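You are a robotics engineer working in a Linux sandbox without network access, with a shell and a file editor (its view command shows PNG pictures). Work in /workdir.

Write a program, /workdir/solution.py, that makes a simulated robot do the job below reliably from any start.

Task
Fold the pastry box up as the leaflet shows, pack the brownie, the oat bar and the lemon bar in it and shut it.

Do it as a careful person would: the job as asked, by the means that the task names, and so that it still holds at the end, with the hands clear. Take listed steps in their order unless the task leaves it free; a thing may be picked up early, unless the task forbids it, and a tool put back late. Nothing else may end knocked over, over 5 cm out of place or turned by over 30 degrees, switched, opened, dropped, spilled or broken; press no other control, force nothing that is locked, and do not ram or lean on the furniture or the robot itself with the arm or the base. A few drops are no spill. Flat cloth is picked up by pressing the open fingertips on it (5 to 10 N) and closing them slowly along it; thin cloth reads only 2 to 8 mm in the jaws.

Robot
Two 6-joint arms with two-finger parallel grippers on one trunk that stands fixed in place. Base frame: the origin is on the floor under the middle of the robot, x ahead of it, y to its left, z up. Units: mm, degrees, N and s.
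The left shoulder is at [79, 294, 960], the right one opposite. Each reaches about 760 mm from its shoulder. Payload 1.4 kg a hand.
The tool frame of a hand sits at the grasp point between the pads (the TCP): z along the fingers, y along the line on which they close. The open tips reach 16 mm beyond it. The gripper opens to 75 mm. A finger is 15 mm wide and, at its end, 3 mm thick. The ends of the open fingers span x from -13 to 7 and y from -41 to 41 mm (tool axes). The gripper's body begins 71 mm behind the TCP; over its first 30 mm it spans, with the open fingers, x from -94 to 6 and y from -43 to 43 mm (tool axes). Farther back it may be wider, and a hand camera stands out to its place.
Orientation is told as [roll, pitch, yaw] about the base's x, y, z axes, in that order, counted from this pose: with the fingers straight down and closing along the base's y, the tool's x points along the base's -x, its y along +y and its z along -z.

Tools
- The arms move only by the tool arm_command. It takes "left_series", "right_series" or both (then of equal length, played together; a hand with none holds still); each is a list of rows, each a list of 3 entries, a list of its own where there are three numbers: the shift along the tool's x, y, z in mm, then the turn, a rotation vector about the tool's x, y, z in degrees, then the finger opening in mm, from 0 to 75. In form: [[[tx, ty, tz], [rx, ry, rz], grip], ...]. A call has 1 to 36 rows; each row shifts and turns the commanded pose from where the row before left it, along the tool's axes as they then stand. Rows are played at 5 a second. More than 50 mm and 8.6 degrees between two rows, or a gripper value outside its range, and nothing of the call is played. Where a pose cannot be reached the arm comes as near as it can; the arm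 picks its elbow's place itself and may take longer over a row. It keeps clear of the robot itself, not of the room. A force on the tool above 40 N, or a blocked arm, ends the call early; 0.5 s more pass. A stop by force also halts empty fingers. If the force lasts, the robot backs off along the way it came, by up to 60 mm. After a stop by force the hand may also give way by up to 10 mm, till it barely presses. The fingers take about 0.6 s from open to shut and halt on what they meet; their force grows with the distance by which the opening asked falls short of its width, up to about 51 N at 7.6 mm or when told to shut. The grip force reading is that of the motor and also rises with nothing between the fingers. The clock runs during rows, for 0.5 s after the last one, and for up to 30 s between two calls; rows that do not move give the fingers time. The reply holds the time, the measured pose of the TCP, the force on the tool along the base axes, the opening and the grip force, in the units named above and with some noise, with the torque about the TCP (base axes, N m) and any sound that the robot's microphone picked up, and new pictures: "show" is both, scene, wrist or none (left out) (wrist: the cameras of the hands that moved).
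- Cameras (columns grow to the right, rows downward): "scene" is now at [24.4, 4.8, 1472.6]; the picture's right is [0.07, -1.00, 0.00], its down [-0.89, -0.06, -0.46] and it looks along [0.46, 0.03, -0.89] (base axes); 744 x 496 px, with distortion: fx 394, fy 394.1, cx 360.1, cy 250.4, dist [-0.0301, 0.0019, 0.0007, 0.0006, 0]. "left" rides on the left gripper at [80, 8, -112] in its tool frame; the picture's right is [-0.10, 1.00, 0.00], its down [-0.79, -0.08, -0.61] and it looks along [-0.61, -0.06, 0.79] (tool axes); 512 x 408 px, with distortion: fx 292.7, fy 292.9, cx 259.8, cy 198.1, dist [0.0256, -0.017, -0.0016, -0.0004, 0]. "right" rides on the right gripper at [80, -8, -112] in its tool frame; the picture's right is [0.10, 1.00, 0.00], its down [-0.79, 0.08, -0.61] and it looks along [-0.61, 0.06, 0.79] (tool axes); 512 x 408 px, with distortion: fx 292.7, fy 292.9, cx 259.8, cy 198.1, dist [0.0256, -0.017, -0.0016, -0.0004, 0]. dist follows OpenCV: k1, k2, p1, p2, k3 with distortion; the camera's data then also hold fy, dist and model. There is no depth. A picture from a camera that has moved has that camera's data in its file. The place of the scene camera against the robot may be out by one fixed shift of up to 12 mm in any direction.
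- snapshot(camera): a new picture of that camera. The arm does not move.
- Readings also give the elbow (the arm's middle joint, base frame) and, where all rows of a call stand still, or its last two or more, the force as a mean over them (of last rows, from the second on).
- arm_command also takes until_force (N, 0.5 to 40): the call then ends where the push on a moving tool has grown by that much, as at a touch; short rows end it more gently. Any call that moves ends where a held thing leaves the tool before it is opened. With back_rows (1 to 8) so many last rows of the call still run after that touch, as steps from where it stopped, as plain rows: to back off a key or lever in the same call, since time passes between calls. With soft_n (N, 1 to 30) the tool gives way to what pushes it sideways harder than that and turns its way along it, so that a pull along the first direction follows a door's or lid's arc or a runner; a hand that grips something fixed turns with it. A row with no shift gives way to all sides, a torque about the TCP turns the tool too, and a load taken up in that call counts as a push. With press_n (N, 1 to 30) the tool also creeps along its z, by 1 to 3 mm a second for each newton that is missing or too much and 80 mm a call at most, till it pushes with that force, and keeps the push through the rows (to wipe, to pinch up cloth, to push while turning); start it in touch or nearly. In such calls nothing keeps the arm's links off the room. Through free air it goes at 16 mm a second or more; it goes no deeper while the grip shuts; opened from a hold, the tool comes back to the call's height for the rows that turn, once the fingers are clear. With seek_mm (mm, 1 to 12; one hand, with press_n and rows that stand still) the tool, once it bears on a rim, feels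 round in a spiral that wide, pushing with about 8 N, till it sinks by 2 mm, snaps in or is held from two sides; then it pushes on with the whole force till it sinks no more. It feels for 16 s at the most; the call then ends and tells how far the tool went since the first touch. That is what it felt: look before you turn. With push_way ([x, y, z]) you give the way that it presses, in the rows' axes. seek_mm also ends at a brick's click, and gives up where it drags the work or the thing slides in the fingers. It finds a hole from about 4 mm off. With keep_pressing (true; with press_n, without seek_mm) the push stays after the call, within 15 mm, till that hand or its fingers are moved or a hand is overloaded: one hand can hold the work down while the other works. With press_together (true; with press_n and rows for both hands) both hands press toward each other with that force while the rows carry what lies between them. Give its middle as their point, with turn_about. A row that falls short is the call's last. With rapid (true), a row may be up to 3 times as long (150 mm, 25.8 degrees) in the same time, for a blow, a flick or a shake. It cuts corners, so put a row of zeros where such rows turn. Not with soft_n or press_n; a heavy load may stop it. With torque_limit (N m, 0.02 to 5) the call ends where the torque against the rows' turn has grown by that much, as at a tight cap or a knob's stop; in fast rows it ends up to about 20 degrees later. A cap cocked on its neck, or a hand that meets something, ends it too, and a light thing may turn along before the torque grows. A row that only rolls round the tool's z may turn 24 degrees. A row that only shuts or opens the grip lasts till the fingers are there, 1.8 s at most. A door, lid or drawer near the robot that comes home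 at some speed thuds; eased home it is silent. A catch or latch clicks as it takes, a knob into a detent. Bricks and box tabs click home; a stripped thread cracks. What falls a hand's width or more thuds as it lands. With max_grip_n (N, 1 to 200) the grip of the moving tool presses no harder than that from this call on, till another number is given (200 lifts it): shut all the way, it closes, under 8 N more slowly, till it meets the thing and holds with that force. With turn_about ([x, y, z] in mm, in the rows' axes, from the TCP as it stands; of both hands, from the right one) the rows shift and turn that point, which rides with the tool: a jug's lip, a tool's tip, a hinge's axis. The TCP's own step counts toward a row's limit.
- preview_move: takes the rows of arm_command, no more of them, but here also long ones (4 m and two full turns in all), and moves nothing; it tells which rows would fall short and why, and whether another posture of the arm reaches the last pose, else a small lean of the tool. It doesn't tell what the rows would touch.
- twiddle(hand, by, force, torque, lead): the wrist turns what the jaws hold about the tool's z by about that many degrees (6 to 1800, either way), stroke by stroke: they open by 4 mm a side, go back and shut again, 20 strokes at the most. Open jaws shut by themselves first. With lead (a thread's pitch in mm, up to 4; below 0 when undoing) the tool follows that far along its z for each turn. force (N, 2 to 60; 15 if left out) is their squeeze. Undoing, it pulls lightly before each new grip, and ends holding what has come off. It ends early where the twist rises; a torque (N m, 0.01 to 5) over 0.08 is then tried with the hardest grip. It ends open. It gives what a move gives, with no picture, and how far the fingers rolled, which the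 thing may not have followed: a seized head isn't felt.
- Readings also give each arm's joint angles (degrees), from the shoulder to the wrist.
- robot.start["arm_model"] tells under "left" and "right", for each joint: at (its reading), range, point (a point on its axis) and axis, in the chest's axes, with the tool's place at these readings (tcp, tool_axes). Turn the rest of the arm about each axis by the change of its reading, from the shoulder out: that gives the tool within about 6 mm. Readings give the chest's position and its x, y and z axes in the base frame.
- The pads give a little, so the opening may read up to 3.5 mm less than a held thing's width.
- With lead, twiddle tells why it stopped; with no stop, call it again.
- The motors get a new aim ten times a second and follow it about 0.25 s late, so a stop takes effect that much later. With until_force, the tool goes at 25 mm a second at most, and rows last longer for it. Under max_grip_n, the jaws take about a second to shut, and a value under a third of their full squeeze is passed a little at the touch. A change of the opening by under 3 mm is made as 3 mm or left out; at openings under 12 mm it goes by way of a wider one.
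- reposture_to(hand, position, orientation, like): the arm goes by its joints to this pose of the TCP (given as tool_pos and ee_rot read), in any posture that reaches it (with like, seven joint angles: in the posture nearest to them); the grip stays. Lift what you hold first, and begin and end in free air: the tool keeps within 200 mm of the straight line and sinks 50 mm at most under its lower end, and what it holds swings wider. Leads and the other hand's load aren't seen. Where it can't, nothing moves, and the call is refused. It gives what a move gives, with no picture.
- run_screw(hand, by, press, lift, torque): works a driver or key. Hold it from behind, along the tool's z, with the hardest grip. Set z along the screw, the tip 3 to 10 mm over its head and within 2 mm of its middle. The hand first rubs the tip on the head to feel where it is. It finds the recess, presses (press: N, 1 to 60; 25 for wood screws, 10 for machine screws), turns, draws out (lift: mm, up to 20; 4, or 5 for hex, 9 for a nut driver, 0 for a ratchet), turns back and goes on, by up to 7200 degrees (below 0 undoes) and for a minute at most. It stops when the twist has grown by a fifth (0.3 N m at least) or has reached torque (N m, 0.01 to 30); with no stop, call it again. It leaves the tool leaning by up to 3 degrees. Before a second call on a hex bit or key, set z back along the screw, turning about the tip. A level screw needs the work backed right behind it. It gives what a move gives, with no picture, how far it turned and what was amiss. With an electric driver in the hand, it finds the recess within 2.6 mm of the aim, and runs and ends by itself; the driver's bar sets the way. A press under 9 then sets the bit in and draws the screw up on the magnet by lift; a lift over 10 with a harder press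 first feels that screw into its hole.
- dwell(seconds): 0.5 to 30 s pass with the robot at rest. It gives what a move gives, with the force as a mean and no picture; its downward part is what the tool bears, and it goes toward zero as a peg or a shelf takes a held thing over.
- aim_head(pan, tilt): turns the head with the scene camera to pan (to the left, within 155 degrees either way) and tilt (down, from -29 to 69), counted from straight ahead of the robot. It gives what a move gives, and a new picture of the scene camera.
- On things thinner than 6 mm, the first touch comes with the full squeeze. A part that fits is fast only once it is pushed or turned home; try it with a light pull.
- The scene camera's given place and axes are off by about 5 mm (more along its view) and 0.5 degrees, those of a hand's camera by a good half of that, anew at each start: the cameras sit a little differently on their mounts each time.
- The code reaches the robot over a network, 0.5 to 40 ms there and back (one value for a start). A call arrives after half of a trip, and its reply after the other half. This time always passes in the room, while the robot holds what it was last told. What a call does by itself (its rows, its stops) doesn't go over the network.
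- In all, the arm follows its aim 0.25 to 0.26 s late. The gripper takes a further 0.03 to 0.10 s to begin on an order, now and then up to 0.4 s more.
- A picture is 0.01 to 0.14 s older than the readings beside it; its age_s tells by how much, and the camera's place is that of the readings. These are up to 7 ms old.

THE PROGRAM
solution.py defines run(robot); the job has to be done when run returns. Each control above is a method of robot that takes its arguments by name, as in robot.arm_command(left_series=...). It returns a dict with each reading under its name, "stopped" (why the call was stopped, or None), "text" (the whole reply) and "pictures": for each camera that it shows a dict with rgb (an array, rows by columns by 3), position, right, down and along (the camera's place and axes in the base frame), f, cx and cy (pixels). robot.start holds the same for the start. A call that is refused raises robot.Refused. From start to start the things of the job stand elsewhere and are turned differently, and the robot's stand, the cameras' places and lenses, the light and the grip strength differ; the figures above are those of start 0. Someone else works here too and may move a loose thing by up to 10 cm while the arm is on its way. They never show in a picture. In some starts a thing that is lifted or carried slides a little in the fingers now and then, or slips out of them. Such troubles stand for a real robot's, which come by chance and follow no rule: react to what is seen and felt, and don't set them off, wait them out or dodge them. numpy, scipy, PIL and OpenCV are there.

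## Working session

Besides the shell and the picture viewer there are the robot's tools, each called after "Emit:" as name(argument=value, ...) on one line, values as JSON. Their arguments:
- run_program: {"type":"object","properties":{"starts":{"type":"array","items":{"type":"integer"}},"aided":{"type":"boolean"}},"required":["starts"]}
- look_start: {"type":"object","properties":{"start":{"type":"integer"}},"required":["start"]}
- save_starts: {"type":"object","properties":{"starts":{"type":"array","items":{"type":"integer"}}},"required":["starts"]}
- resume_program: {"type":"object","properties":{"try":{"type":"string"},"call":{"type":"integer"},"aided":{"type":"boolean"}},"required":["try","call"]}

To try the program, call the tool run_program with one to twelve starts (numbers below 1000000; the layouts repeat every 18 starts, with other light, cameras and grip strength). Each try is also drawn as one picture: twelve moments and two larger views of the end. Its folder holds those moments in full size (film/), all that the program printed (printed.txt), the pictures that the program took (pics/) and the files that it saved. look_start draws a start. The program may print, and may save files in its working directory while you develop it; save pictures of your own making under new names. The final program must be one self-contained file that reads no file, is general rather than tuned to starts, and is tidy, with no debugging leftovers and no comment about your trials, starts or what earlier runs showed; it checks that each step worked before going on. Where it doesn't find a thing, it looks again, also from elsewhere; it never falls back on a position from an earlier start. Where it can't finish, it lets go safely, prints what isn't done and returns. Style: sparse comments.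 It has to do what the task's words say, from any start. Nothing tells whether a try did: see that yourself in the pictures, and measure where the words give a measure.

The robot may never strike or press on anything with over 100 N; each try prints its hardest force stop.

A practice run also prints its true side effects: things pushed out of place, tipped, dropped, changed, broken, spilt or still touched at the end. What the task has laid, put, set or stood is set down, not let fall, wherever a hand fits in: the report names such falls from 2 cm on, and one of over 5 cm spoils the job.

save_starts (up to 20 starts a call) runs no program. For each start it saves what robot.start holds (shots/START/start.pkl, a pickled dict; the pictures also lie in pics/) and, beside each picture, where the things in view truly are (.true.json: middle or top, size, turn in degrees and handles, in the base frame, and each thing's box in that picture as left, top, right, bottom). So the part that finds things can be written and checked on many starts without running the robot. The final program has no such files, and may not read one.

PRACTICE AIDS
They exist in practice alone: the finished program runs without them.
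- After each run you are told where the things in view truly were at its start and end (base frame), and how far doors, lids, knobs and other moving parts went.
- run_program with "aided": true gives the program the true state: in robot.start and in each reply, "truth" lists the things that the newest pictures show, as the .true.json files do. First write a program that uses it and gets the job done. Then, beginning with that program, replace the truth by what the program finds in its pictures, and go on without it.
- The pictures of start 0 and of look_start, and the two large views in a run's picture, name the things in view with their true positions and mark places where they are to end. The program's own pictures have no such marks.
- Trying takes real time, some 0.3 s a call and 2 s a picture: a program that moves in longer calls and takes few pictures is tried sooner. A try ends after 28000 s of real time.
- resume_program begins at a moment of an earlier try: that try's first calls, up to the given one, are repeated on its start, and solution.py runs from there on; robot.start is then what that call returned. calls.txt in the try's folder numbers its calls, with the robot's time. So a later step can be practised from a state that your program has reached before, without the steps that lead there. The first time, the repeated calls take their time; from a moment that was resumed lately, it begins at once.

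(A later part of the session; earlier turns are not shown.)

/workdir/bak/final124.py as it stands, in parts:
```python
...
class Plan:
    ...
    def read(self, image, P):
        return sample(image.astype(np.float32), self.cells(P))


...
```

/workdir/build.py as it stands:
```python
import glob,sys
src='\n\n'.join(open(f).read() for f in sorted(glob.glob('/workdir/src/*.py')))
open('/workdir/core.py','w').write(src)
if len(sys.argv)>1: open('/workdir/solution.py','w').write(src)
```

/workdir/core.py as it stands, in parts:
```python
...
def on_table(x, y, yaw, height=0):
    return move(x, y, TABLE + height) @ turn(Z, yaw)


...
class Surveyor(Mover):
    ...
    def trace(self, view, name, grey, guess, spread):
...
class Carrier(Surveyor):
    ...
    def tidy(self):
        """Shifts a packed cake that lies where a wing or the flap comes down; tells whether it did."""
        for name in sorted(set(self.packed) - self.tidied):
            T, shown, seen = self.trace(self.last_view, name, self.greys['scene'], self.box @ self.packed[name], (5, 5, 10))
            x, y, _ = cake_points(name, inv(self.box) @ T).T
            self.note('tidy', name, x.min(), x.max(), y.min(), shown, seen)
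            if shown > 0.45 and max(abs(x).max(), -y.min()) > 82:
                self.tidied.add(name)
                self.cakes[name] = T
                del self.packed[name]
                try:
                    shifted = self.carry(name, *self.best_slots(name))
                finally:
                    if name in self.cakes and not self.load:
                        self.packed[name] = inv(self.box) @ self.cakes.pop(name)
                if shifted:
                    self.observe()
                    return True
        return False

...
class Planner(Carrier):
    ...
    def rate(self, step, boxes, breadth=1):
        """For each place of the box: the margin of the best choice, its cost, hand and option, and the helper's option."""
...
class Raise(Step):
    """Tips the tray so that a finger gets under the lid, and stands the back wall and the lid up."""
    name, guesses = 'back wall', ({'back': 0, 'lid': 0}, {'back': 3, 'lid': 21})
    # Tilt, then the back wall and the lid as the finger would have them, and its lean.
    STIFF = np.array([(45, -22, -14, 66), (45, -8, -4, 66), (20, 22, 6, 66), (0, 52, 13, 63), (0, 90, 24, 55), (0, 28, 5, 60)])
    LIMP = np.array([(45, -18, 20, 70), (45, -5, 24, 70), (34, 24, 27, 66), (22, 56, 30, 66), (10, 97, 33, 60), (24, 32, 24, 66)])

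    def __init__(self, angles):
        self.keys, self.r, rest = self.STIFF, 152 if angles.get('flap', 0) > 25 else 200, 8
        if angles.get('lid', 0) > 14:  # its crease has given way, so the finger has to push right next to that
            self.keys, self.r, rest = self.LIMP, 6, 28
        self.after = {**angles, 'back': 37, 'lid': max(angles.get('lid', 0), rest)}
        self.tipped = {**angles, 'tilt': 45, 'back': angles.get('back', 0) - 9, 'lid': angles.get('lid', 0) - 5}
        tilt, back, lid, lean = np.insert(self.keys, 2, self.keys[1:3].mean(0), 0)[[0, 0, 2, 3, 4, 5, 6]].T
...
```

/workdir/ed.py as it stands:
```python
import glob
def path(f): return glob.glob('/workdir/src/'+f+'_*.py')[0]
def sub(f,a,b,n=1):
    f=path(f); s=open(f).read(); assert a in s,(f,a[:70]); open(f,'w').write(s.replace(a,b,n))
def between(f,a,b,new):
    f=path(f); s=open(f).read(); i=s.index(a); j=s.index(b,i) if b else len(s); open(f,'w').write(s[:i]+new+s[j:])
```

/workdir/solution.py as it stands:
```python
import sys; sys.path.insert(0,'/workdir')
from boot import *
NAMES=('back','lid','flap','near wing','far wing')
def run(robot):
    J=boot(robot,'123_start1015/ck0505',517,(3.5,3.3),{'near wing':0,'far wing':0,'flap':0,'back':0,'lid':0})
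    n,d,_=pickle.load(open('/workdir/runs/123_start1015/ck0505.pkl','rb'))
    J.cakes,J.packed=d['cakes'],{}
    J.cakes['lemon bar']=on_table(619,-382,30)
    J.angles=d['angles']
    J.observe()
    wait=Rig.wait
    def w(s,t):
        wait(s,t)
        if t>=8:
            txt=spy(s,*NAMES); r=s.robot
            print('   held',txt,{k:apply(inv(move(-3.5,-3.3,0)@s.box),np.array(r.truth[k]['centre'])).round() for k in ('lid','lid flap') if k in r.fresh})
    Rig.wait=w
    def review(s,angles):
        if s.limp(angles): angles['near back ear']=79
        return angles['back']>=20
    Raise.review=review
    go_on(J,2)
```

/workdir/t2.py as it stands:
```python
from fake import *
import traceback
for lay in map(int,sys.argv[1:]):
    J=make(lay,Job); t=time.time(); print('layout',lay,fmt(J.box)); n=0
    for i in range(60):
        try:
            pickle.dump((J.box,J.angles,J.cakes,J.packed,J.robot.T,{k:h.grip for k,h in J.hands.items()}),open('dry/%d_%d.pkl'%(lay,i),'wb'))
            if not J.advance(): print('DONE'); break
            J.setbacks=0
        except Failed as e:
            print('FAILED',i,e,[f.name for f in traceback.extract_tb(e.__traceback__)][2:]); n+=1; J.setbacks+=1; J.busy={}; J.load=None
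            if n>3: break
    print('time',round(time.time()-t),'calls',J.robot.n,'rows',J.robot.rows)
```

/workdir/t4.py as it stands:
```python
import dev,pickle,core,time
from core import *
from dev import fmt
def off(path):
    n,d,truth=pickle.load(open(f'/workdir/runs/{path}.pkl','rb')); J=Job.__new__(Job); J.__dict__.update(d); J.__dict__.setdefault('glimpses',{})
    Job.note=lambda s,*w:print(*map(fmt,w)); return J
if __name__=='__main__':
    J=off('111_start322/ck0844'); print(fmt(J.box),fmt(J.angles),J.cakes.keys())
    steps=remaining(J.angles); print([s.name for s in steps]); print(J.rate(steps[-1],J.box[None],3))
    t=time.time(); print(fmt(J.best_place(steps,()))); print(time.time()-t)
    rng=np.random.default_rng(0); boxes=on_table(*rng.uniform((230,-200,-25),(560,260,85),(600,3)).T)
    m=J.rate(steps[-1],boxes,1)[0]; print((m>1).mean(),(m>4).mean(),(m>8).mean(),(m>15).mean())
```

```bash
cd /workdir && cut -c1-150 dry/11.txt | head -90; cat > e1.py <<'E'
from ed import *
sub('k',"(10, 97, 33, 60)","(6, 95, 33, 60)")
E
python3 e1.py; python3 build.py; python3 - <<'E'
from t4 import *
J=off('123_start1015/ck0505')
for k in ((6,95,33,60),(10,90,33,60),(8,94,26,60)):
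 Raise.LIMP[4]=k
 for a in ({'back':3,'lid':21},{'back':18,'lid':17,'flap':77,'near wing':90,'far wing':90}):
  s=Raise({**J.angles,**a})
  print(k,[J.rate(s,b[None],3)[0][0].round(1) for b in (J.box,on_table(483,-141,-17),on_table(437,-136,17))])
E
```

```text
layout 11 (326.0 161.0 0 y47.0)
  carry oat bar left (645.0 -12.0 0 y-67.0) (622.2 51.6 0 y-16.0) [-28.5   0.    5. ] 50.0
  carry lemon bar left (715.0 154.0 0 y72.0) (641.2 170.0 0 y134.0) [0.  8.5 5. ] 50.0
  Pinch far side left [ 0. -1. 58.] 25.0
  Pinch far side left [ 0. -1. 58.] 25.0
  Fold far side left [ 0. -1.  0.] 25.0
  place 6 16 11.4 3 (352.6 224.8 0 y78.0)
  slide 31 (352.6 224.8 0 y78.0) 18.5
  Pinch near side left [ 0.  1. 58.] 17.1
  Pinch near side left [ 0.  1. 58.] 15.5
  Fold near side left [  0.   1. -24.] 11.4
  Pinch inner left [-10.  -1.  58.] 15.2
  Pinch inner left [-10.  -1.  58.] 15.2
  Ear far front ear left [ -1. -12.  90.   0.] 13.6
  Ear near front ear right [  1. -24. 152.  14.] 15.1
  place 6 12 23.1 7 (400.7 -24.1 0 y30.9)
  carry brownie right (556.0 -71.0 0 y-90.0) (669.8 -136.0 0 y-106.0) [0.  3.3 4.5] 41.0
  carry oat bar left (622.2 51.6 0 y-16.0) (274.4 549.8 0 y-16.0) [0.5 0.  4.5] 33.0
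  carry lemon bar left (641.2 170.0 0 y134.0) (190.5 602.2 0 y164.0) [-0.5  0.   4.5] 33.0
  slide 20 (398.5 163.4 0 y64.5) 10.8
FAILED 13 found no free way ['advance', 'place_for', 'slide', 'press', 'approach', 'approach', 'fly', 'find_way']
  place 6 12 25.0 7 (396.1 -17.1 0 y37.0)
  slide 20 (398.6 161.0 0 y65.3) 10.7
FAILED 14 found no free way ['advance', 'place_for', 'slide', 'press', 'approach', 'approach', 'fly', 'find_way']
  Ear far front ear left [  1.   0. 152.  14.] 7.7
  place 5 11 9.5 1 (383.7 65.9 0 y30.7)
  slide 45 (394.5 86.1 0 y41.6) 3.0
  slide 11 (383.7 65.9 0 y30.7) 22.0
  Ear far back ear left [ -1.   0. 152.   0.] 25.0
  Ear near back ear left [ 1.  0. 90.  0.] 17.7
  place 2 10 11.0 1 (368.5 120.5 0 y84.3)
  slide 30 (373.9 101.1 0 y65.2) 8.9
  slide 17 (368.5 120.5 0 y84.3) 3.2
  Ear near back ear right [ -1. -12. 152.  14.] 11.0
  Lift front wall left [-20.   1.   0.] 18.2
  place 5 8 12.1 2 (420.7 4.8 0 y31.5)
  slide 20 (388.3 76.5 0 y64.2) 2.4
  slide 32 (420.7 4.8 0 y31.5) 7.2
  Lock inner wall right [72.  1. 18.] 12.1
  Seat front wall right [ 0. 90.  0.] 25.0
  Raise back wall left [40. -1.  0.] 12.3
  Wing near wing left [ 12.   0. 160.] 12.3
  Wing far wing left [ 12.   0. 156.] 25.0
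  Seat front wall right [ 0. 90.  0.] 25.0
  place 3 3 24.7 31 (452.0 87.0 0 y32.0)
  drag right 19 19 (452.0 87.0 0 y32.0)
  Flap flap left [-30.   -1.    0.    0.3] 24.7
  Raise back wall left [ 0. -1.  0.] 25.0
  Seat front wall right [-30. -90.   0.] 25.0
  carry oat bar left (274.4 549.8 0 y-16.0) (404.4 101.5 3 y122.0) [11.  -0.   4.5] 0.0
  carry lemon bar left (190.5 602.2 0 y164.0) (503.0 75.4 3 y32.0) [-6.8  0.   4.5] 12.0
  carry brownie right (669.8 -136.0 0 y-106.0) (462.3 137.1 3 y-58.0) [0.  3.3 4.5] 41.0
  Close lid left [ 0. -1.  0.] 24.8
DONE
time 229 calls 604 rows 5682
(6, 95, 33, 60) [np.float64(25.0), np.float64(16.3), np.float64(25.0)]
(6, 95, 33, 60) [np.float64(-0.6), np.float64(-1.3), np.float64(-0.6)]
(10, 90, 33, 60) [np.float64(25.0), np.float64(25.0), np.float64(25.0)]
(10, 90, 33, 60) [np.float64(25.0), np.float64(17.7), np.float64(25.0)]
(8, 94, 26, 60) [np.float64(25.0), np.float64(25.0), np.float64(25.0)]
(8, 94, 26, 60) [np.float64(25.0), np.float64(17.7), np.float64(25.0)]
```

```bash
cd /workdir && cp solution.py dev_1015.py && cat > e1.py <<'E'
from ed import *
sub('k',"(6, 95, 33, 60)","(8, 94, 26, 60)")
E
python3 e1.py; python3 build.py; python3 strip.py solution.py; wc -l solution.py; python3 -c "import ast;ast.parse(open('solution.py').read())"; grep -n "note(\|print(\|open(" solution.py; awk 'length>150' solution.py | wc -l; cp solution.py bak/final135.py; rm -rf bak/src135; cp -r src bak/src135; diff bak/final124.py solution.py | grep -c '^[<>]'; while pgrep -f t2.py >/dev/null; do sleep 5; done; cat dry/sum.txt
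```

```text
unused in tidy {'seen'}
3083 lines; longest 155
3082 solution.py
1753:def footprint(P):
1800:        taken = footprint(np.vstack([reserved, apply(self.box, surface(self.angles))]))
2232:        return footprint(rims[S[..., 2] - RADII < TABLE + 40])
2247:            if not self.park(name, np.vstack([reserved, footprint(way)])):
3082:        print(f'Gave up, as {trouble}. Not folded or packed:', ', '.join(undone))
2
161
0 4s 1d 8c 0t 0L 0F DONE time 184 calls 570 rows 5210
1 2s 1d 4c 0t 0L 0F DONE time 140 calls 471 rows 4402
2 5s 4d 7c 0t 0L 0F DONE time 165 calls 605 rows 5660
3 5s 1d 7c 0t 0L 0F DONE time 115 calls 559 rows 5177
4 6s 1d 8c 0t 0L 0F DONE time 120 calls 593 rows 5456
5 3s 2d 8c 0t 0L 0F DONE time 74 calls 531 rows 4889
6 5s 2d 9c 0t 0L 0F DONE time 112 calls 610 rows 5656
7 3s 0d 4c 0t 0L 0F DONE time 74 calls 495 rows 4477
8 3s 3d 6c 0t 0L 0F DONE time 169 calls 540 rows 4802
9 4s 1d 7c 0t 0L 0F DONE time 200 calls 564 rows 5233
10 3s 2d 6c 0t 0L 0F DONE time 153 calls 515 rows 4534
11 11s 1d 8c 0t 0L 2F DONE time 229 calls 604 rows 5682
12 2s 1d 7c 0t 0L 0F DONE time 60 calls 489 rows 4453
13 5s 2d 8c 0t 0L 0F DONE time 149 calls 590 rows 5303
14 3s 2d 5c 0t 0L 0F DONE time 183 calls 534 rows 4912
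15 3s 1d 3c 0t 0L 0F DONE time 84 calls 495 rows 4353
16 6s 1d 5c 0t 0L 0F DONE time 109 calls 550 rows 5054
17 3s 3d 5c 0t 0L 0F DONE time 135 calls 530 rows 4786
```

```bash
cd /workdir && cat > e1.py <<'E'
from ed import *
sub('h',"T, shown, seen = self.trace(self.last_view,","T, shown, _ = self.trace(self.last_view,")
sub('h',"x.max(), y.min(), shown, seen)","x.max(), y.min(), shown)")
E
python3 e1.py; python3 build.py; python3 strip.py solution.py; cp solution.py bak/final135.py; rm -rf bak/src135; cp -r src bak/src135; python3 -c "
import runpy; d=runpy.run_path('solution.py'); print(d['run'])"; python3 -m pyflakes solution.py 2>&1 | head; rm -rf runs/12[5-9]_*/pics runs/13[0-4]_*/pics; head -30 solution.py; free -m
```

```text
3083 lines; longest 155
<function run at 0x7f7d8bbad080>
python3.13: No module named pyflakes
"""Folds the pastry box as its leaflet shows, packs the three cakes and shuts the lid."""
import contextlib
import copy
import functools
import itertools
import math
import re

import cv2
import numpy as np
from scipy.optimize import least_squares
from scipy.spatial.transform import Rotation

X, Y, Z = np.eye(3)
TABLE = 740.0
CARD = 3.0
SIDE = {'left': 1, 'right': -1}
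OTHER = {'left': 'right', 'right': 'left'}


class Failed(Exception):
    pass


# ---------------------------------------------------------------- poses
# Poses are 4 x 4 matrices. Most functions also take arrays of arguments and give arrays of poses.

def vec(*v):
    return np.stack(np.broadcast_arrays(*v), -1).astype(float)

               total        used        free      shared  buff/cache   available
Mem:            3984         347        3518          13         354        3637
Swap:              0           0           0
```

Emit:
run_program(starts=[1063,1064,1065,1066,1067,1068,1069,1070,1072,1073,1075,1079])

```text
start 1063: the program ran to its end; ended at 1860 s after 711 calls; force stops 0; side effects: none; picture: runs/135_start1063/film.png
truly, at the start (base frame, mm): pastry box middle [335.0, 121.0, 741.0], turned -16.0 degrees; brownie middle [541.0, -214.0, 752.0], turned -152.0 degrees; pastry box inside top [336.0, 122.0, 743.0], turned -16.0 degrees; oat bar middle [490.0, -334.0, 751.0], turned 0.0 degrees; lemon bar middle [442.0, -108.0, 750.0], turned 35.0 degrees; pastry box front wall middle [300.0, 2.0, 741.0], turned to -0.0 degrees (shut 90.0, open 0.0); pastry box wall top middle [292.0, -28.0, 741.0], turned to -0.0 degrees (shut 90.0, open 0.0); pastry box right side middle [450.0, 87.0, 741.0], turned to 0.0 degrees (shut 90.0, open 0.0); pastry box inner wall middle [283.0, -57.0, 741.0], turned to -0.0 degrees (shut 90.0, open 0.0); pastry box left side middle [221.0, 154.0, 741.0], turned to 0.0 degrees (shut 90.0, open 0.0); pastry box right front ear middle [415.0, -30.0, 741.0], turned to -0.0 degrees (shut 90.0, open 0.0); pastry box left front ear middle [187.0, 37.0, 741.0], turned to -0.0 degrees (shut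 90.0, open 0.0); pastry box back wall middle [370.0, 240.0, 741.0], turned to -0.0 degrees (shut 90.0, open 0.0); pastry box right back ear middle [484.0, 205.0, 741.0], turned to 0.0 degrees (shut 90.0, open 0.0); pastry box left back ear middle [256.0, 272.0, 741.0], turned to 0.0 degrees (shut 90.0, open 0.0); box leaflet middle [645.0, 81.0, 873.0], turned -97.0 degrees
truly, at the end (base frame, mm): pastry box wall top middle [359.0, -99.0, 797.0], turned to 89.5 degrees (shut 90.0, open 0.0); pastry box front wall middle [359.0, -102.0, 769.0], turned to 89.5 degrees (shut 90.0, open 0.0); pastry box inner wall middle [358.0, -95.0, 769.0], turned to 89.7 degrees (shut 90.0, open 0.0); pastry box lid flap middle [358.0, -91.0, 767.0], turned to 85.8 degrees (shut 90.0, open 0.0); pastry box lid middle [348.0, 1.0, 793.0], turned to 94.1 degrees (shut 90.0, open 0.0); pastry box right side middle [440.0, 4.0, 769.0], turned to 89.6 degrees (shut 90.0, open 0.0); pastry box right lid wing middle [435.0, 7.0, 771.0], turned to 88.5 degrees (shut 90.0, open 0.0); pastry box left lid wing middle [262.0, -11.0, 771.0], turned to 91.8 degrees (shut 90.0, open 0.0); pastry box left side middle [257.0, -16.0, 769.0], turned to 89.6 degrees (shut 90.0, open 0.0); pastry box back wall middle [338.0, 91.0, 769.0], turned to 88.0 degrees (shut 90.0, open 0.0); lid middle [681.0, -235.0, 856.0], turned -90.0 degrees; takeaway cup middle [680.0, -235.0, 796.0], turned -90.0 degrees; box leaflet middle [645.0, 81.0, 873.0], turned -97.0 degrees; lid middle [680.0, -354.0, 856.0], turned -10.0 degrees; takeaway cup middle [680.0, -355.0, 796.0], turned -10.0 degrees; lid middle [786.0, -234.0, 856.0], turned -50.0 degrees
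truly, parts that move: pastry box front wall turns from 90 (shut) to 0 (open) degrees: -0 at the start, -0.2 to 90.6 on the way, 89.5 at the end; pastry box wall top turns from 90 (shut) to 0 (open) degrees: -0 at the start, -2.5 to 90.9 on the way, 89.5 at the end; pastry box right side turns from 90 (shut) to 0 (open) degrees: 0 at the start, 0 to 150 on the way, 89.6 at the end; pastry box inner wall turns from 90 (shut) to 0 (open) degrees: -0 at the start, -0 to 132.1 on the way, 89.7 at the end; pastry box left side turns from 90 (shut) to 0 (open) degrees: 0 at the start, 0 to 148.1 on the way, 89.6 at the end; pastry box right front ear turns from 90 (shut) to 0 (open) degrees: -0 at the start, -35.4 to 146.2 on the way, 89.6 at the end; pastry box left front ear turns from 90 (shut) to 0 (open) degrees: -0 at the start, -27.8 to 151.5 on the way, 89.6 at the end; pastry box back wall turns from 90 (shut) to 0 (open) degrees: -0 at the start, -3.4 to 90.4 on the way, 88 at the end

start 1064: the program ran to its end; ended at 3888 s after 1613 calls; force stops 0; side effects: none; picture: runs/135_start1064/film.png
truly, at the start (base frame, mm): pastry box middle [286.0, 210.0, 741.0], turned 75.0 degrees; brownie middle [563.0, -30.0, 752.0], turned 125.0 degrees; pastry box inside top [285.0, 210.0, 743.0], turned 75.0 degrees; oat bar middle [406.0, -30.0, 751.0], turned 30.0 degrees; lemon bar middle [585.0, 156.0, 750.0], turned 17.0 degrees; pastry box right side middle [316.0, 325.0, 741.0], turned to -0.0 degrees (shut 90.0, open 0.0); pastry box front wall middle [407.0, 179.0, 741.0], turned to -0.0 degrees (shut 90.0, open 0.0); pastry box right front ear middle [435.0, 294.0, 741.0], turned to -0.0 degrees (shut 90.0, open 0.0); pastry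 box back wall middle [166.0, 241.0, 741.0], turned to -0.0 degrees (shut 90.0, open 0.0); pastry box wall top middle [436.0, 171.0, 741.0], turned to -0.0 degrees (shut 90.0, open 0.0); pastry box right back ear middle [198.0, 356.0, 741.0], turned to 0.0 degrees (shut 90.0, open 0.0); pastry box left side middle [256.0, 94.0, 741.0], turned to 0.0 degrees (shut 90.0, open 0.0); pastry box inner wall middle [466.0, 163.0, 741.0], turned to -0.0 degrees (shut 90.0, open 0.0); pastry box left front ear middle [375.0, 64.0, 741.0], turned to -0.0 degrees (shut 90.0, open 0.0); box leaflet middle [433.0, 561.0, 873.0], turned -34.0 degrees; lid middle [719.0, 316.0, 856.0], turned -45.0 degrees
truly, at the end (base frame, mm): pastry box middle [380.0, 195.0, 742.0], turned 64.0 degrees; brownie middle [563.0, -30.0, 752.0], turned 125.0 degrees; pastry box inside top [378.0, 196.0, 743.0], turned 64.0 degrees; oat bar middle [80.0, 595.0, 751.0], turned -164.0 degrees; lemon bar middle [154.0, 551.0, 750.0], turned -14.0 degrees; pastry box right side middle [421.0, 280.0, 769.0], turned to 85.6 degrees (shut 90.0, open 0.0); pastry box right back ear middle [314.0, 339.0, 768.0], turned to -13.6 degrees (shut 90.0, open 0.0); pastry box back wall middle [268.0, 249.0, 741.0], turned to 0.0 degrees (shut 90.0, open 0.0); pastry box left side middle [341.0, 115.0, 769.0], turned to 95.0 degrees (shut 90.0, open 0.0); pastry box left back ear middle [229.0, 147.0, 771.0], turned to -43.7 degrees (shut 90.0, open 0.0); pastry box right front ear middle [533.0, 233.0, 768.0], turned to -13.2 degrees (shut 90.0, open 0.0); pastry box front wall middle [492.0, 141.0, 742.0], turned to -0.0 degrees (shut 90.0, open 0.0); pastry box left front ear middle [436.0, 47.0, 771.0], turned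 to -43.7 degrees (shut 90.0, open 0.0); pastry box lid middle [161.0, 301.0, 741.0], turned to 0.0 degrees (shut 90.0, open 0.0); pastry box wall top middle [520.0, 128.0, 742.0], turned to -0.0 degrees (shut 90.0, open 0.0); pastry box right lid wing middle [205.0, 401.0, 742.0], turned to 0.8 degrees (shut 90.0, open 0.0)
truly, parts that move: pastry box right side turns from 90 (shut) to 0 (open) degrees: -0 at the start, -0 to 148.6 on the way, 85.6 at the end; pastry box front wall turns from 90 (shut) to 0 (open) degrees: -0 at the start, -0 to 0.4 on the way, -0 at the end; pastry box right front ear turns from 90 (shut) to 0 (open) degrees: -0 at the start, -29.4 to -0 on the way, -13.2 at the end; pastry box back wall turns from 90 (shut) to 0 (open) degrees: -0 at the start, -0.1 to 0.3 on the way, 0 at the end; pastry box wall top turns from 90 (shut) to 0 (open) degrees: -0 at the start, -0.1 to 0.1 on the way, -0 at the end; pastry box right back ear turns from 90 (shut) to 0 (open) degrees: 0 at the start, -29.9 to 0 on the way, -13.6 at the end; pastry box left side turns from 90 (shut) to 0 (open) degrees: 0 at the start, 0 to 161.5 on the way, 95 at the end; pastry box inner wall turns from 90 (shut) to 0 (open) degrees: -0 at the start, -0 to 0.1 on the way, 0 at the end
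Gave up, as it takes too many attempts. Not folded or packed: inner, far front ear, near front ear, far back ear, near back ear, front wall, inner wall, front wall, back wall, near wing, far wing, flap, back wall, lid, brownie, oat bar, lemon bar

start 1065: the program ran to its end; ended at 2237 s after 885 calls; force stops 0; side effects: none; picture: runs/135_start1065/film.png
truly, at the start (base frame, mm): pastry box middle [392.0, 137.0, 741.0], turned 23.0 degrees; brownie middle [585.0, 1.0, 752.0], turned 2.0 degrees; pastry box inside top [392.0, 138.0, 743.0], turned 23.0 degrees; oat bar middle [650.0, 108.0, 751.0], turned 114.0 degrees; lemon bar middle [565.0, -116.0, 750.0], turned 11.0 degrees; pastry box left back ear middle [235.0, 203.0, 741.0], turned to 0.0 degrees (shut 90.0, open 0.0); pastry box left side middle [282.0, 90.0, 741.0], turned to 0.0 degrees (shut 90.0, open 0.0); pastry box back wall middle [344.0, 251.0, 741.0], turned to -0.0 degrees (shut 90.0, open 0.0); pastry box left front ear middle [330.0, -23.0, 741.0], turned to -0.0 degrees (shut 90.0, open 0.0); pastry box left lid wing middle [196.0, 322.0, 741.0], turned to 0.0 degrees (shut 90.0, open 0.0); pastry box lid middle [298.0, 361.0, 741.0], turned to 0.0 degrees (shut 90.0, open 0.0); pastry box right back ear middle [455.0, 296.0, 741.0], turned to 0.0 degrees (shut 90.0, open 0.0); pastry box front wall middle [440.0, 22.0, 741.0], turned to -0.0 degrees (shut 90.0, open 0.0); pastry box wall top middle [452.0, -7.0, 741.0], turned to -0.0 degrees (shut 90.0, open 0.0); pastry box inner wall middle [464.0, -35.0, 741.0], turned to -0.0 degrees (shut 90.0, open 0.0); pastry box right side middle [502.0, 183.0, 741.0], turned to 0.0 degrees (shut 90.0, open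 0.0)
truly, at the end (base frame, mm): pastry box lid middle [466.0, 12.0, 793.0], turned to 92.9 degrees (shut 90.0, open 0.0); pastry box wall top middle [516.0, -74.0, 796.0], turned to 90.7 degrees (shut 90.0, open 0.0); pastry box lid flap middle [512.0, -68.0, 767.0], turned to 87.2 degrees (shut 90.0, open 0.0); pastry box inner wall middle [514.0, -71.0, 769.0], turned to 88.6 degrees (shut 90.0, open 0.0); pastry box left lid wing middle [393.0, -34.0, 771.0], turned to 91.6 degrees (shut 90.0, open 0.0); pastry box front wall middle [517.0, -77.0, 769.0], turned to 89.5 degrees (shut 90.0, open 0.0); pastry box right lid wing middle [542.0, 52.0, 771.0], turned to 92.9 degrees (shut 90.0, open 0.0); pastry box left side middle [389.0, -39.0, 769.0], turned to 89.5 degrees (shut 90.0, open 0.0); pastry box right side middle [549.0, 52.0, 769.0], turned to 89.5 degrees (shut 90.0, open 0.0); pastry box left front ear middle [461.0, -105.0, 769.0], turned to 89.6 degrees (shut 90.0, open 0.0); pastry box back wall middle [421.0, 91.0, 769.0], turned to 89.2 degrees (shut 90.0, open 0.0); lid middle [825.0, 210.0, 856.0], turned -45.0 degrees; takeaway cup middle [824.0, 209.0, 796.0], turned -45.0 degrees
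truly, parts that move: pastry box left back ear turns from 90 (shut) to 0 (open) degrees: 0 at the start, -32.3 to 150.8 on the way, 89.3 at the end; pastry box left side turns from 90 (shut) to 0 (open) degrees: 0 at the start, 0 to 149.1 on the way, 89.5 at the end; pastry box back wall turns from 90 (shut) to 0 (open) degrees: -0 at the start, -2.8 to 90.4 on the way, 89.2 at the end; pastry box left front ear turns from 90 (shut) to 0 (open) degrees: -0 at the start, -31.8 to 151.6 on the way, 89.6 at the end; pastry box left lid wing turns from 90 (shut) to 0 (open) degrees: 0 at the start, 0 to 154.4 on the way, 91.6 at the end; pastry box lid turns from 90 (shut) to 0 (open) degrees: 0 at the start, -1.4 to 93 on the way, 92.9 at the end; pastry box right back ear turns from 90 (shut) to 0 (open) degrees: 0 at the start, -33.3 to 148.3 on the way, 87.8 at the end; pastry box front wall turns from 90 (shut) to 0 (open) degrees: -0 at the start, -0.4 to 90.5 on the way, 89.5 at the end

start 1066: the program ran to its end; ended at 2353 s after 935 calls; force stops 1, the hardest at 40 N; side effects: none; picture: runs/135_start1066/film.png
truly, at the start (base frame, mm): pastry box middle [351.0, 167.0, 741.0], turned 32.0 degrees; brownie middle [517.0, -109.0, 752.0], turned -89.0 degrees; pastry box inside top [350.0, 168.0, 743.0], turned 32.0 degrees; oat bar middle [585.0, 28.0, 751.0], turned -85.0 degrees; lemon bar middle [698.0, 66.0, 750.0], turned -113.0 degrees; pastry box left front ear middle [314.0, 0.0, 741.0], turned to -0.0 degrees (shut 90.0, open 0.0); pastry box back wall middle [286.0, 272.0, 741.0], turned to -0.0 degrees (shut 90.0, open 0.0); pastry box right side middle [452.0, 229.0, 741.0], turned to 0.0 degrees (shut 90.0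, open 0.0); pastry box left side middle [250.0, 104.0, 741.0], turned to 0.0 degrees (shut 90.0, open 0.0); pastry box front wall middle [416.0, 61.0, 741.0], turned to -0.0 degrees (shut 90.0, open 0.0); pastry box inner wall middle [448.0, 9.0, 741.0], turned to -0.0 degrees (shut 90.0, open 0.0); pastry box right back ear middle [388.0, 333.0, 741.0], turned to 0.0 degrees (shut 90.0, open 0.0); pastry box wall top middle [432.0, 35.0, 741.0], turned to -0.0 degrees (shut 90.0, open 0.0); pastry box left back ear middle [185.0, 208.0, 741.0], turned to 0.0 degrees (shut 90.0, open 0.0); pastry box right front ear middle [517.0, 125.0, 741.0], turned to -0.0 degrees (shut 90.0, open 0.0); pastry box lid middle [223.0, 374.0, 741.0], turned to 0.0 degrees (shut 90.0, open 0.0)
truly, at the end (base frame, mm): pastry box middle [456.0, 82.0, 741.0], turned 31.0 degrees; pastry box wall top middle [505.0, 2.0, 797.0], turned to 90.4 degrees (shut 90.0, open 0.0); pastry box lid middle [452.0, 88.0, 796.0], turned to 92.5 degrees (shut 90.0, open 0.0); pastry box front wall middle [506.0, -1.0, 769.0], turned to 89.5 degrees (shut 90.0, open 0.0); pastry box lid flap middle [500.0, 9.0, 773.0], turned to 87.3 degrees (shut 90.0, open 0.0); pastry box inner wall middle [503.0, 5.0, 769.0], turned to 88.8 degrees (shut 90.0, open 0.0); pastry box right lid wing middle [529.0, 130.0, 774.0], turned to 88.3 degrees (shut 90.0, open 0.0); pastry box left lid wing middle [381.0, 40.0, 774.0], turned to 92.3 degrees (shut 90.0, open 0.0); pastry box right side middle [535.0, 130.0, 769.0], turned to 89.5 degrees (shut 90.0, open 0.0); pastry box left side middle [378.0, 35.0, 769.0], turned to 89.5 degrees (shut 90.0, open 0.0); pastry box back wall middle [405.0, 166.0, 769.0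], turned to 87.7 degrees (shut 90.0, open 0.0); box leaflet middle [516.0, 449.0, 873.0], turned -43.0 degrees; lid middle [825.0, 210.0, 856.0], turned -45.0 degrees; takeaway cup middle [824.0, 209.0, 796.0], turned -45.0 degrees; lid middle [908.0, 125.0, 856.0], turned 35.0 degrees
truly, parts that move: pastry box left front ear turns from 90 (shut) to 0 (open) degrees: -0 at the start, -31 to 151.4 on the way, 89.6 at the end; pastry box back wall turns from 90 (shut) to 0 (open) degrees: -0 at the start, -1.8 to 90.4 on the way, 87.7 at the end; pastry box right side turns from 90 (shut) to 0 (open) degrees: 0 at the start, 0 to 149 on the way, 89.5 at the end; pastry box left side turns from 90 (shut) to 0 (open) degrees: 0 at the start, 0 to 148.9 on the way, 89.5 at the end; pastry box front wall turns from 90 (shut) to 0 (open) degrees: -0 at the start, -0.1 to 90.5 on the way, 89.5 at the end; pastry box inner wall turns from 90 (shut) to 0 (open) degrees: -0 at the start, -0 to 130.2 on the way, 88.8 at the end; pastry box right back ear turns from 90 (shut) to 0 (open) degrees: 0 at the start, -31.7 to 151.7 on the way, 90 at the end; pastry box wall top turns from 90 (shut) to 0 (open) degrees: -0 at the start, -2.5 to 91.6 on the way, 90.4 at the end

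start 1067: the program ran to its end; ended at 2166 s after 816 calls; force stops 0; side effects: none; picture: runs/135_start1067/film.png
truly, at the start (base frame, mm): pastry box middle [338.0, 203.0, 741.0], turned 52.0 degrees; brownie middle [517.0, -143.0, 752.0], turned 51.0 degrees; pastry box inside top [337.0, 204.0, 743.0], turned 52.0 degrees; oat bar middle [440.0, -74.0, 751.0], turned -170.0 degrees; lemon bar middle [626.0, 72.0, 750.0], turned 83.0 degrees; pastry box left side middle [265.0, 108.0, 741.0], turned to 0.0 degrees (shut 90.0, open 0.0); pastry box back wall middle [240.0, 279.0, 741.0], turned to -0.0 degrees (shut 90.0, open 0.0); pastry box right side middle [411.0, 297.0, 741.0], turned to 0.0 degrees (shut 90.0, open 0.0); pastry box front wall middle [436.0, 127.0, 741.0], turned to -0.0 degrees (shut 90.0, open 0.0); pastry box wall top middle [461.0, 108.0, 741.0], turned to -0.0 degrees (shut 90.0, open 0.0); pastry box left back ear middle [168.0, 183.0, 741.0], turned to 0.0 degrees (shut 90.0, open 0.0); pastry box left front ear middle [362.0, 34.0, 741.0], turned to -0.0 degrees (shut 90.0, open 0.0); pastry box right back ear middle [313.0, 372.0, 741.0], turned to 0.0 degrees (shut 90.0, open 0.0); pastry box right front ear middle [508.0, 222.0, 741.0], turned to -0.0 degrees (shut 90.0, open 0.0); pastry box inner wall middle [485.0, 90.0, 741.0], turned to -0.0 degrees (shut 90.0, open 0.0); box leaflet middle [546.0, 409.0, 873.0], turned -49.0 degrees
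truly, at the end (base frame, mm): pastry box middle [442.0, -17.0, 741.0], turned 24.0 degrees; pastry box left front ear middle [423.0, -127.0, 769.0], turned to 89.6 degrees (shut 90.0, open 0.0); pastry box lid middle [439.0, -10.0, 796.0], turned to 92.5 degrees (shut 90.0, open 0.0); pastry box wall top middle [480.0, -102.0, 797.0], turned to 90.3 degrees (shut 90.0, open 0.0); pastry box front wall middle [482.0, -105.0, 769.0], turned to 89.5 degrees (shut 90.0, open 0.0); pastry box lid flap middle [477.0, -94.0, 773.0], turned to 87.2 degrees (shut 90.0, open 0.0); pastry box inner wall middle [479.0, -98.0, 769.0], turned to 89.0 degrees (shut 90.0, open 0.0); pastry box left lid wing middle [362.0, -49.0, 774.0], turned to 92.7 degrees (shut 90.0, open 0.0); pastry box left side middle [358.0, -54.0, 769.0], turned to 89.5 degrees (shut 90.0, open 0.0); pastry box right lid wing middle [519.0, 22.0, 774.0], turned to 92.5 degrees (shut 90.0, open 0.0); pastry box right side middle [526.0, 21.0, 769.0], turned to 89.5 degrees (shut 90.0, open 0.0); pastry box back wall middle [402.0, 72.0, 769.0], turned to 87.7 degrees (shut 90.0, open 0.0); lid middle [789.0, 174.0, 856.0], turned -45.0 degrees; takeaway cup middle [788.0, 173.0, 796.0], turned -45.0 degrees; lid middle [872.0, 90.0, 856.0], turned 35.0 degrees
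truly, parts that move: pastry box left side turns from 90 (shut) to 0 (open) degrees: 0 at the start, 0 to 149.7 on the way, 89.5 at the end; pastry box back wall turns from 90 (shut) to 0 (open) degrees: -0 at the start, -15.6 to 90.4 on the way, 87.7 at the end; pastry box right side turns from 90 (shut) to 0 (open) degrees: 0 at the start, 0 to 150.3 on the way, 89.5 at the end; pastry box front wall turns from 90 (shut) to 0 (open) degrees: -0 at the start, -0.1 to 90.5 on the way, 89.5 at the end; pastry box wall top turns from 90 (shut) to 0 (open) degrees: -0 at the start, -2.7 to 91.8 on the way, 90.3 at the end; pastry box left back ear turns from 90 (shut) to 0 (open) degrees: 0 at the start, -39.9 to 151.4 on the way, 89.7 at the end; pastry box left front ear turns from 90 (shut) to 0 (open) degrees: -0 at the start, -39.9 to 151.3 on the way, 89.6 at the end; pastry box right back ear turns from 90 (shut) to 0 (open) degrees: 0 at the start, -37.4 to 145.7 on the way, 86.4 at the end

start 1068: the program ran to its end; ended at 3823 s after 1270 calls; force stops 3, the hardest at 52 N; side effects: bake brownie broken; bake lemon was dropped, not set down; lemon bar was let fall 9 cm into its place; picture: runs/135_start1068/film.png
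truly, at the start (base frame, mm): pastry box middle [329.0, 299.0, 741.0], turned 58.0 degrees; brownie middle [596.0, 111.0, 752.0], turned 174.0 degrees; pastry box inside top [327.0, 300.0, 743.0], turned 58.0 degrees; oat bar middle [579.0, 2.0, 751.0], turned -35.0 degrees; lemon bar middle [448.0, -18.0, 750.0], turned 109.0 degrees; pastry box left side middle [265.0, 198.0, 741.0], turned to -0.0 degrees (shut 90.0, open 0.0); pastry box back wall middle [224.0, 365.0, 741.0], turned to -0.0 degrees (shut 90.0, open 0.0); pastry box front wall middle [434.0, 232.0, 741.0], turned to -0.0 degrees (shut 90.0, open 0.0); pastry box right side middle [393.0, 399.0, 741.0], turned to 0.0 degrees (shut 90.0, open 0.0); pastry box left front ear middle [368.0, 132.0, 741.0], turned to -0.0 degrees (shut 90.0, open 0.0); pastry box wall top middle [460.0, 215.0, 741.0], turned to 0.0 degrees (shut 90.0, open 0.0); pastry box right back ear middle [289.0, 465.0, 741.0], turned to 0.0 degrees (shut 90.0, open 0.0); pastry box inner wall middle [485.0, 199.0, 741.0], turned to 0.0 degrees (shut 90.0, open 0.0); pastry box right front ear middle [496.0, 333.0, 741.0], turned to -0.0 degrees (shut 90.0, open 0.0); pastry box lid middle [124.0, 429.0, 741.0], turned to -0.0 degrees (shut 90.0, open 0.0); box leaflet middle [471.0, 522.0, 873.0], turned -43.0 degrees
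truly, at the end (base frame, mm): pastry box middle [336.0, 29.0, 741.0], turned -6.0 degrees; brownie middle [367.0, 83.0, 755.0], turned 84.0 degrees; oat bar middle [301.0, 14.0, 754.0], turned -96.0 degrees; lemon bar middle [323.0, 327.0, 750.0], turned -70.0 degrees; pastry box left lid wing middle [270.0, 225.0, 861.0], turned to 92.4 degrees (shut 90.0, open 0.0); pastry box lid flap middle [363.0, 277.0, 931.0], turned to 76.0 degrees (shut 90.0, open 0.0); pastry box lid middle [357.0, 229.0, 844.0], turned to 8.8 degrees (shut 90.0, open 0.0); pastry box left back ear middle [284.0, 128.0, 769.0], turned to 89.9 degrees (shut 90.0, open 0.0); box leaflet middle [471.0, 522.0, 873.0], turned -43.0 degrees; pastry box left side middle [244.0, 39.0, 769.0], turned to 89.3 degrees (shut 90.0, open 0.0); pastry box right lid wing middle [443.0, 206.0, 861.0], turned to 87.9 degrees (shut 90.0, open 0.0); pastry box back wall middle [348.0, 146.0, 759.0], turned to 38.9 degrees (shut 90.0, open 0.0); pastry box wall top middle [326.0, -64.0, 797.0], turned to 89.0 degrees (shut 90.0, open 0.0); pastry box inner wall middle [326.0, -60.0, 770.0], turned to 90.3 degrees (shut 90.0, open 0.0); pastry box front wall middle [325.0, -67.0, 769.0], turned to 89.5 degrees (shut 90.0, open 0.0); espresso cup middle [237.0, 725.0, 768.0], turned -45.0 degrees
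truly, parts that move: pastry box left side turns from 90 (shut) to 0 (open) degrees: -0 at the start, -0 to 149.3 on the way, 89.3 at the end; pastry box back wall turns from 90 (shut) to 0 (open) degrees: -0 at the start, -2.7 to 90.4 on the way, 38.9 at the end; pastry box front wall turns from 90 (shut) to 0 (open) degrees: -0 at the start, -0.2 to 90.5 on the way, 89.5 at the end; pastry box right side turns from 90 (shut) to 0 (open) degrees: 0 at the start, 0 to 148.9 on the way, 89.3 at the end; pastry box left front ear turns from 90 (shut) to 0 (open) degrees: -0 at the start, -32.7 to 151.5 on the way, 89.6 at the end; pastry box wall top turns from 90 (shut) to 0 (open) degrees: 0 at the start, -2.5 to 90.2 on the way, 89 at the end; pastry box right back ear turns from 90 (shut) to 0 (open) degrees: 0 at the start, -31.6 to 151.2 on the way, 89.7 at the end; pastry box inner wall turns from 90 (shut) to 0 (open) degrees: 0 at the start, -0.2 to 131.2 on the way, 90.3 at the end
Gave up, as cannot find the lemon bar. Not folded or packed: lid, lemon bar

start 1069: the program ran to its end; ended at 1769 s after 705 calls; force stops 0; side effects: none; picture: runs/135_start1069/film.png
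truly, at the start (base frame, mm): pastry box middle [448.0, -140.0, 741.0], turned -19.0 degrees; brownie middle [516.0, -426.0, 752.0], turned 151.0 degrees; pastry box inside top [448.0, -138.0, 743.0], turned -19.0 degrees; oat bar middle [296.0, -421.0, 751.0], turned 109.0 degrees; lemon bar middle [653.0, -423.0, 750.0], turned 103.0 degrees; pastry box left side middle [335.0, -101.0, 741.0], turned to 0.0 degrees (shut 90.0, open 0.0); pastry box left back ear middle [374.0, 15.0, 741.0], turned to 0.0 degrees (shut 90.0, open 0.0); pastry box left front ear middle [296.0, -218.0, 741.0], turned to -0.0 degrees (shut 90.0, open 0.0); pastry box left lid wing middle [424.0, 129.0, 741.0], turned to 0.0 degrees (shut 90.0, open 0.0); pastry box inner wall middle [388.0, -315.0, 741.0], turned to -0.0 degrees (shut 90.0, open 0.0); pastry box back wall middle [487.0, -22.0, 741.0], turned to -0.0 degrees (shut 90.0, open 0.0); pastry box wall top middle [398.0, -287.0, 741.0], turned to -0.0 degrees (shut 90.0, open 0.0); pastry box front wall middle [408.0, -257.0, 741.0], turned to -0.0 degrees (shut 90.0, open 0.0); pastry box lid middle [526.0, 91.0, 741.0], turned to 0.0 degrees (shut 90.0, open 0.0); pastry box right front ear middle [521.0, -294.0, 741.0], turned to -0.0 degrees (shut 90.0, open 0.0); pastry box right side middle [560.0, -178.0, 741.0], turned to 0.0 degrees (shut 90.0, open 0.0)
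truly, at the end (base frame, mm): pastry box middle [387.0, -111.0, 741.0], turned 13.0 degrees; pastry box inside top [387.0, -109.0, 743.0], turned 13.0 degrees; pastry box wall top middle [408.0, -202.0, 797.0], turned to 88.6 degrees (shut 90.0, open 0.0); pastry box lid middle [386.0, -106.0, 793.0], turned to 91.8 degrees (shut 90.0, open 0.0); pastry box front wall middle [409.0, -205.0, 769.0], turned to 89.5 degrees (shut 90.0, open 0.0); pastry box inner wall middle [407.0, -198.0, 770.0], turned to 90.7 degrees (shut 90.0, open 0.0); pastry box lid flap middle [406.0, -195.0, 767.0], turned to 88.4 degrees (shut 90.0, open 0.0); pastry box right lid wing middle [472.0, -89.0, 771.0], turned to 88.1 degrees (shut 90.0, open 0.0); pastry box right side middle [477.0, -90.0, 769.0], turned to 89.5 degrees (shut 90.0, open 0.0); pastry box left lid wing middle [303.0, -128.0, 771.0], turned to 92.8 degrees (shut 90.0, open 0.0); pastry box left side middle [298.0, -131.0, 769.0], turned to 89.5 degrees (shut 90.0, open 0.0); pastry box back wall middle [366.0, -17.0, 769.0], turned to 90.2 degrees (shut 90.0, open 0.0); pastry box left back ear middle [306.0, -34.0, 769.0], turned to 89.8 degrees (shut 90.0, open 0.0); box leaflet middle [803.0, -112.0, 873.0], turned -99.0 degrees; lid middle [781.0, -435.0, 856.0], turned -90.0 degrees; takeaway cup middle [780.0, -435.0, 796.0], turned -90.0 degrees
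truly, parts that move: pastry box left side turns from 90 (shut) to 0 (open) degrees: 0 at the start, 0 to 148.4 on the way, 89.5 at the end; pastry box left back ear turns from 90 (shut) to 0 (open) degrees: 0 at the start, -29.1 to 148.9 on the way, 89.8 at the end; pastry box left front ear turns from 90 (shut) to 0 (open) degrees: -0 at the start, -28.6 to 151.6 on the way, 89.6 at the end; pastry box left lid wing turns from 90 (shut) to 0 (open) degrees: 0 at the start, 0 to 157.1 on the way, 92.8 at the end; pastry box inner wall turns from 90 (shut) to 0 (open) degrees: -0 at the start, -0 to 135.4 on the way, 90.7 at the end; pastry box back wall turns from 90 (shut) to 0 (open) degrees: -0 at the start, -1.8 to 90.4 on the way, 90.2 at the end; pastry box wall top turns from 90 (shut) to 0 (open) degrees: -0 at the start, -2.6 to 89.9 on the way, 88.6 at the end; pastry box front wall turns from 90 (shut) to 0 (open) degrees: -0 at the start, -0.1 to 90.5 on the way, 89.5 at the end

start 1070: the program ran to its end; ended at 2048 s after 822 calls; force stops 0; side effects: none; picture: runs/135_start1070/film.png
truly, at the start (base frame, mm): pastry box middle [299.0, 165.0, 741.0], turned 45.0 degrees; brownie middle [525.0, -198.0, 752.0], turned 178.0 degrees; pastry box inside top [298.0, 166.0, 743.0], turned 45.0 degrees; oat bar middle [502.0, -64.0, 751.0], turned -79.0 degrees; lemon bar middle [559.0, 121.0, 750.0], turned -53.0 degrees; pastry box left front ear middle [303.0, -6.0, 741.0], turned to -0.0 degrees (shut 90.0, open 0.0); pastry box inner wall middle [431.0, 34.0, 741.0], turned to -0.0 degrees (shut 90.0, open 0.0); pastry box wall top middle [410.0, 56.0, 741.0], turned to -0.0 degrees (shut 90.0, open 0.0); pastry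 box back wall middle [211.0, 252.0, 741.0], turned to -0.0 degrees (shut 90.0, open 0.0); pastry box front wall middle [388.0, 77.0, 741.0], turned to -0.0 degrees (shut 90.0, open 0.0); pastry box left side middle [216.0, 80.0, 741.0], turned to 0.0 degrees (shut 90.0, open 0.0); pastry box right side middle [383.0, 250.0, 741.0], turned to 0.0 degrees (shut 90.0, open 0.0); pastry box right back ear middle [296.0, 336.0, 741.0], turned to 0.0 degrees (shut 90.0, open 0.0); pastry box right front ear middle [470.0, 163.0, 741.0], turned to -0.0 degrees (shut 90.0, open 0.0); pastry box lid middle [126.0, 336.0, 741.0], turned to 0.0 degrees (shut 90.0, open 0.0); box leaflet middle [489.0, 423.0, 873.0], turned -42.0 degrees
truly, at the end (base frame, mm): pastry box middle [414.0, -15.0, 741.0], turned 13.0 degrees; pastry box left front ear middle [374.0, -120.0, 769.0], turned to 89.6 degrees (shut 90.0, open 0.0); pastry box wall top middle [435.0, -106.0, 797.0], turned to 89.3 degrees (shut 90.0, open 0.0); pastry box front wall middle [435.0, -109.0, 769.0], turned to 89.5 degrees (shut 90.0, open 0.0); pastry box inner wall middle [434.0, -102.0, 769.0], turned to 90.0 degrees (shut 90.0, open 0.0); pastry box lid flap middle [433.0, -99.0, 767.0], turned to 88.1 degrees (shut 90.0, open 0.0); pastry box left side middle [324.0, -35.0, 769.0], turned to 89.5 degrees (shut 90.0, open 0.0); pastry box left lid wing middle [329.0, -32.0, 771.0], turned to 92.2 degrees (shut 90.0, open 0.0); pastry box lid middle [413.0, -10.0, 793.0], turned to 92.1 degrees (shut 90.0, open 0.0); pastry box back wall middle [392.0, 79.0, 769.0], turned to 89.9 degrees (shut 90.0, open 0.0); pastry box right side middle [503.0, 6.0, 769.0], turned to 89.5 degrees (shut 90.0, open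 0.0); box leaflet middle [489.0, 423.0, 873.0], turned -42.0 degrees; lid middle [719.0, 174.0, 856.0], turned -45.0 degrees; takeaway cup middle [718.0, 173.0, 796.0], turned -45.0 degrees
truly, parts that move: pastry box left front ear turns from 90 (shut) to 0 (open) degrees: -0 at the start, -30.1 to 151.3 on the way, 89.6 at the end; pastry box inner wall turns from 90 (shut) to 0 (open) degrees: -0 at the start, -0.2 to 132.2 on the way, 90 at the end; pastry box wall top turns from 90 (shut) to 0 (open) degrees: -0 at the start, -2.8 to 90.9 on the way, 89.3 at the end; pastry box back wall turns from 90 (shut) to 0 (open) degrees: -0 at the start, -2.7 to 90.4 on the way, 89.9 at the end; pastry box front wall turns from 90 (shut) to 0 (open) degrees: -0 at the start, -0.1 to 90.6 on the way, 89.5 at the end; pastry box left side turns from 90 (shut) to 0 (open) degrees: 0 at the start, 0 to 148.7 on the way, 89.5 at the end; pastry box right side turns from 90 (shut) to 0 (open) degrees: 0 at the start, 0 to 149.1 on the way, 89.5 at the end; pastry box right back ear turns from 90 (shut) to 0 (open) degrees: 0 at the start, -32.1 to 149.8 on the way, 88.8 at the end

start 1072: the program ran to its end; ended at 1890 s after 750 calls; force stops 0; side effects: none; picture: runs/135_start1072/film.png
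truly, at the start (base frame, mm): pastry box middle [316.0, 97.0, 741.0], turned 54.0 degrees; brownie middle [430.0, -159.0, 752.0], turned 54.0 degrees; pastry box inside top [314.0, 98.0, 743.0], turned 54.0 degrees; oat bar middle [571.0, -197.0, 751.0], turned 179.0 degrees; lemon bar middle [646.0, 17.0, 750.0], turned 26.0 degrees; pastry box right side middle [386.0, 194.0, 741.0], turned to 0.0 degrees (shut 90.0, open 0.0); pastry box back wall middle [215.0, 171.0, 741.0], turned to -0.0 degrees (shut 90.0, open 0.0); pastry box right back ear middle [286.0, 266.0, 741.0], turned to 0.0 degrees (shut 90.0, open 0.0); pastry box left front ear middle [345.0, -71.0, 741.0], turned to -0.0 degrees (shut 90.0, open 0.0); pastry box left side middle [245.0, 1.0, 741.0], turned to 0.0 degrees (shut 90.0, open 0.0); pastry box front wall middle [416.0, 24.0, 741.0], turned to -0.0 degrees (shut 90.0, open 0.0); pastry box right front ear middle [485.0, 122.0, 741.0], turned to -0.0 degrees (shut 90.0, open 0.0); pastry box wall top middle [441.0, 6.0, 741.0], turned to -0.0 degrees (shut 90.0, open 0.0); pastry box inner wall middle [466.0, -12.0, 741.0], turned to -0.0 degrees (shut 90.0, open 0.0); pastry box lid middle [119.0, 241.0, 741.0], turned to 0.0 degrees (shut 90.0, open 0.0); pastry box right lid wing middle [180.0, 331.0, 741.0], turned to 0.0 degrees (shut 90.0, open 0.0)
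truly, at the end (base frame, mm): pastry box left front ear middle [360.0, -175.0, 769.0], turned to 89.6 degrees (shut 90.0, open 0.0); pastry box lid middle [397.0, -64.0, 793.0], turned to 92.7 degrees (shut 90.0, open 0.0); pastry box wall top middle [421.0, -160.0, 797.0], turned to 89.5 degrees (shut 90.0, open 0.0); pastry box front wall middle [421.0, -163.0, 769.0], turned to 89.5 degrees (shut 90.0, open 0.0); pastry box inner wall middle [420.0, -156.0, 769.0], turned to 89.7 degrees (shut 90.0, open 0.0); pastry box lid flap middle [419.0, -152.0, 767.0], turned to 87.4 degrees (shut 90.0, open 0.0); pastry box left lid wing middle [314.0, -87.0, 772.0], turned to 92.8 degrees (shut 90.0, open 0.0); pastry box left side middle [309.0, -91.0, 769.0], turned to 89.5 degrees (shut 90.0, open 0.0); pastry box right lid wing middle [481.0, -46.0, 772.0], turned to 92.4 degrees (shut 90.0, open 0.0); pastry box right side middle [487.0, -47.0, 769.0], turned to 89.5 degrees (shut 90.0, open 0.0); pastry box back wall middle [375.0, 25.0, 769.0], turned to 89.3 degrees (shut 90.0, open 0.0); lid middle [754.0, 139.0, 856.0], turned -45.0 degrees; takeaway cup middle [753.0, 138.0, 796.0], turned -45.0 degrees
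truly, parts that move: pastry box right side turns from 90 (shut) to 0 (open) degrees: 0 at the start, 0 to 148.5 on the way, 89.5 at the end; pastry box back wall turns from 90 (shut) to 0 (open) degrees: -0 at the start, -2.2 to 90.4 on the way, 89.3 at the end; pastry box right back ear turns from 90 (shut) to 0 (open) degrees: 0 at the start, -29.5 to 152.1 on the way, 90 at the end; pastry box left front ear turns from 90 (shut) to 0 (open) degrees: -0 at the start, -28.3 to 152.2 on the way, 89.6 at the end; pastry box left side turns from 90 (shut) to 0 (open) degrees: 0 at the start, 0 to 148.3 on the way, 89.5 at the end; pastry box front wall turns from 90 (shut) to 0 (open) degrees: -0 at the start, -0.1 to 90.5 on the way, 89.5 at the end; pastry box right front ear turns from 90 (shut) to 0 (open) degrees: -0 at the start, -29 to 152.2 on the way, 89.6 at the end; pastry box wall top turns from 90 (shut) to 0 (open) degrees: -0 at the start, -2.5 to 91.1 on the way, 89.5 at the end

start 1073: the program ran to its end; ended at 2278 s after 891 calls; force stops 0; side effects: none; picture: runs/135_start1073/film.png
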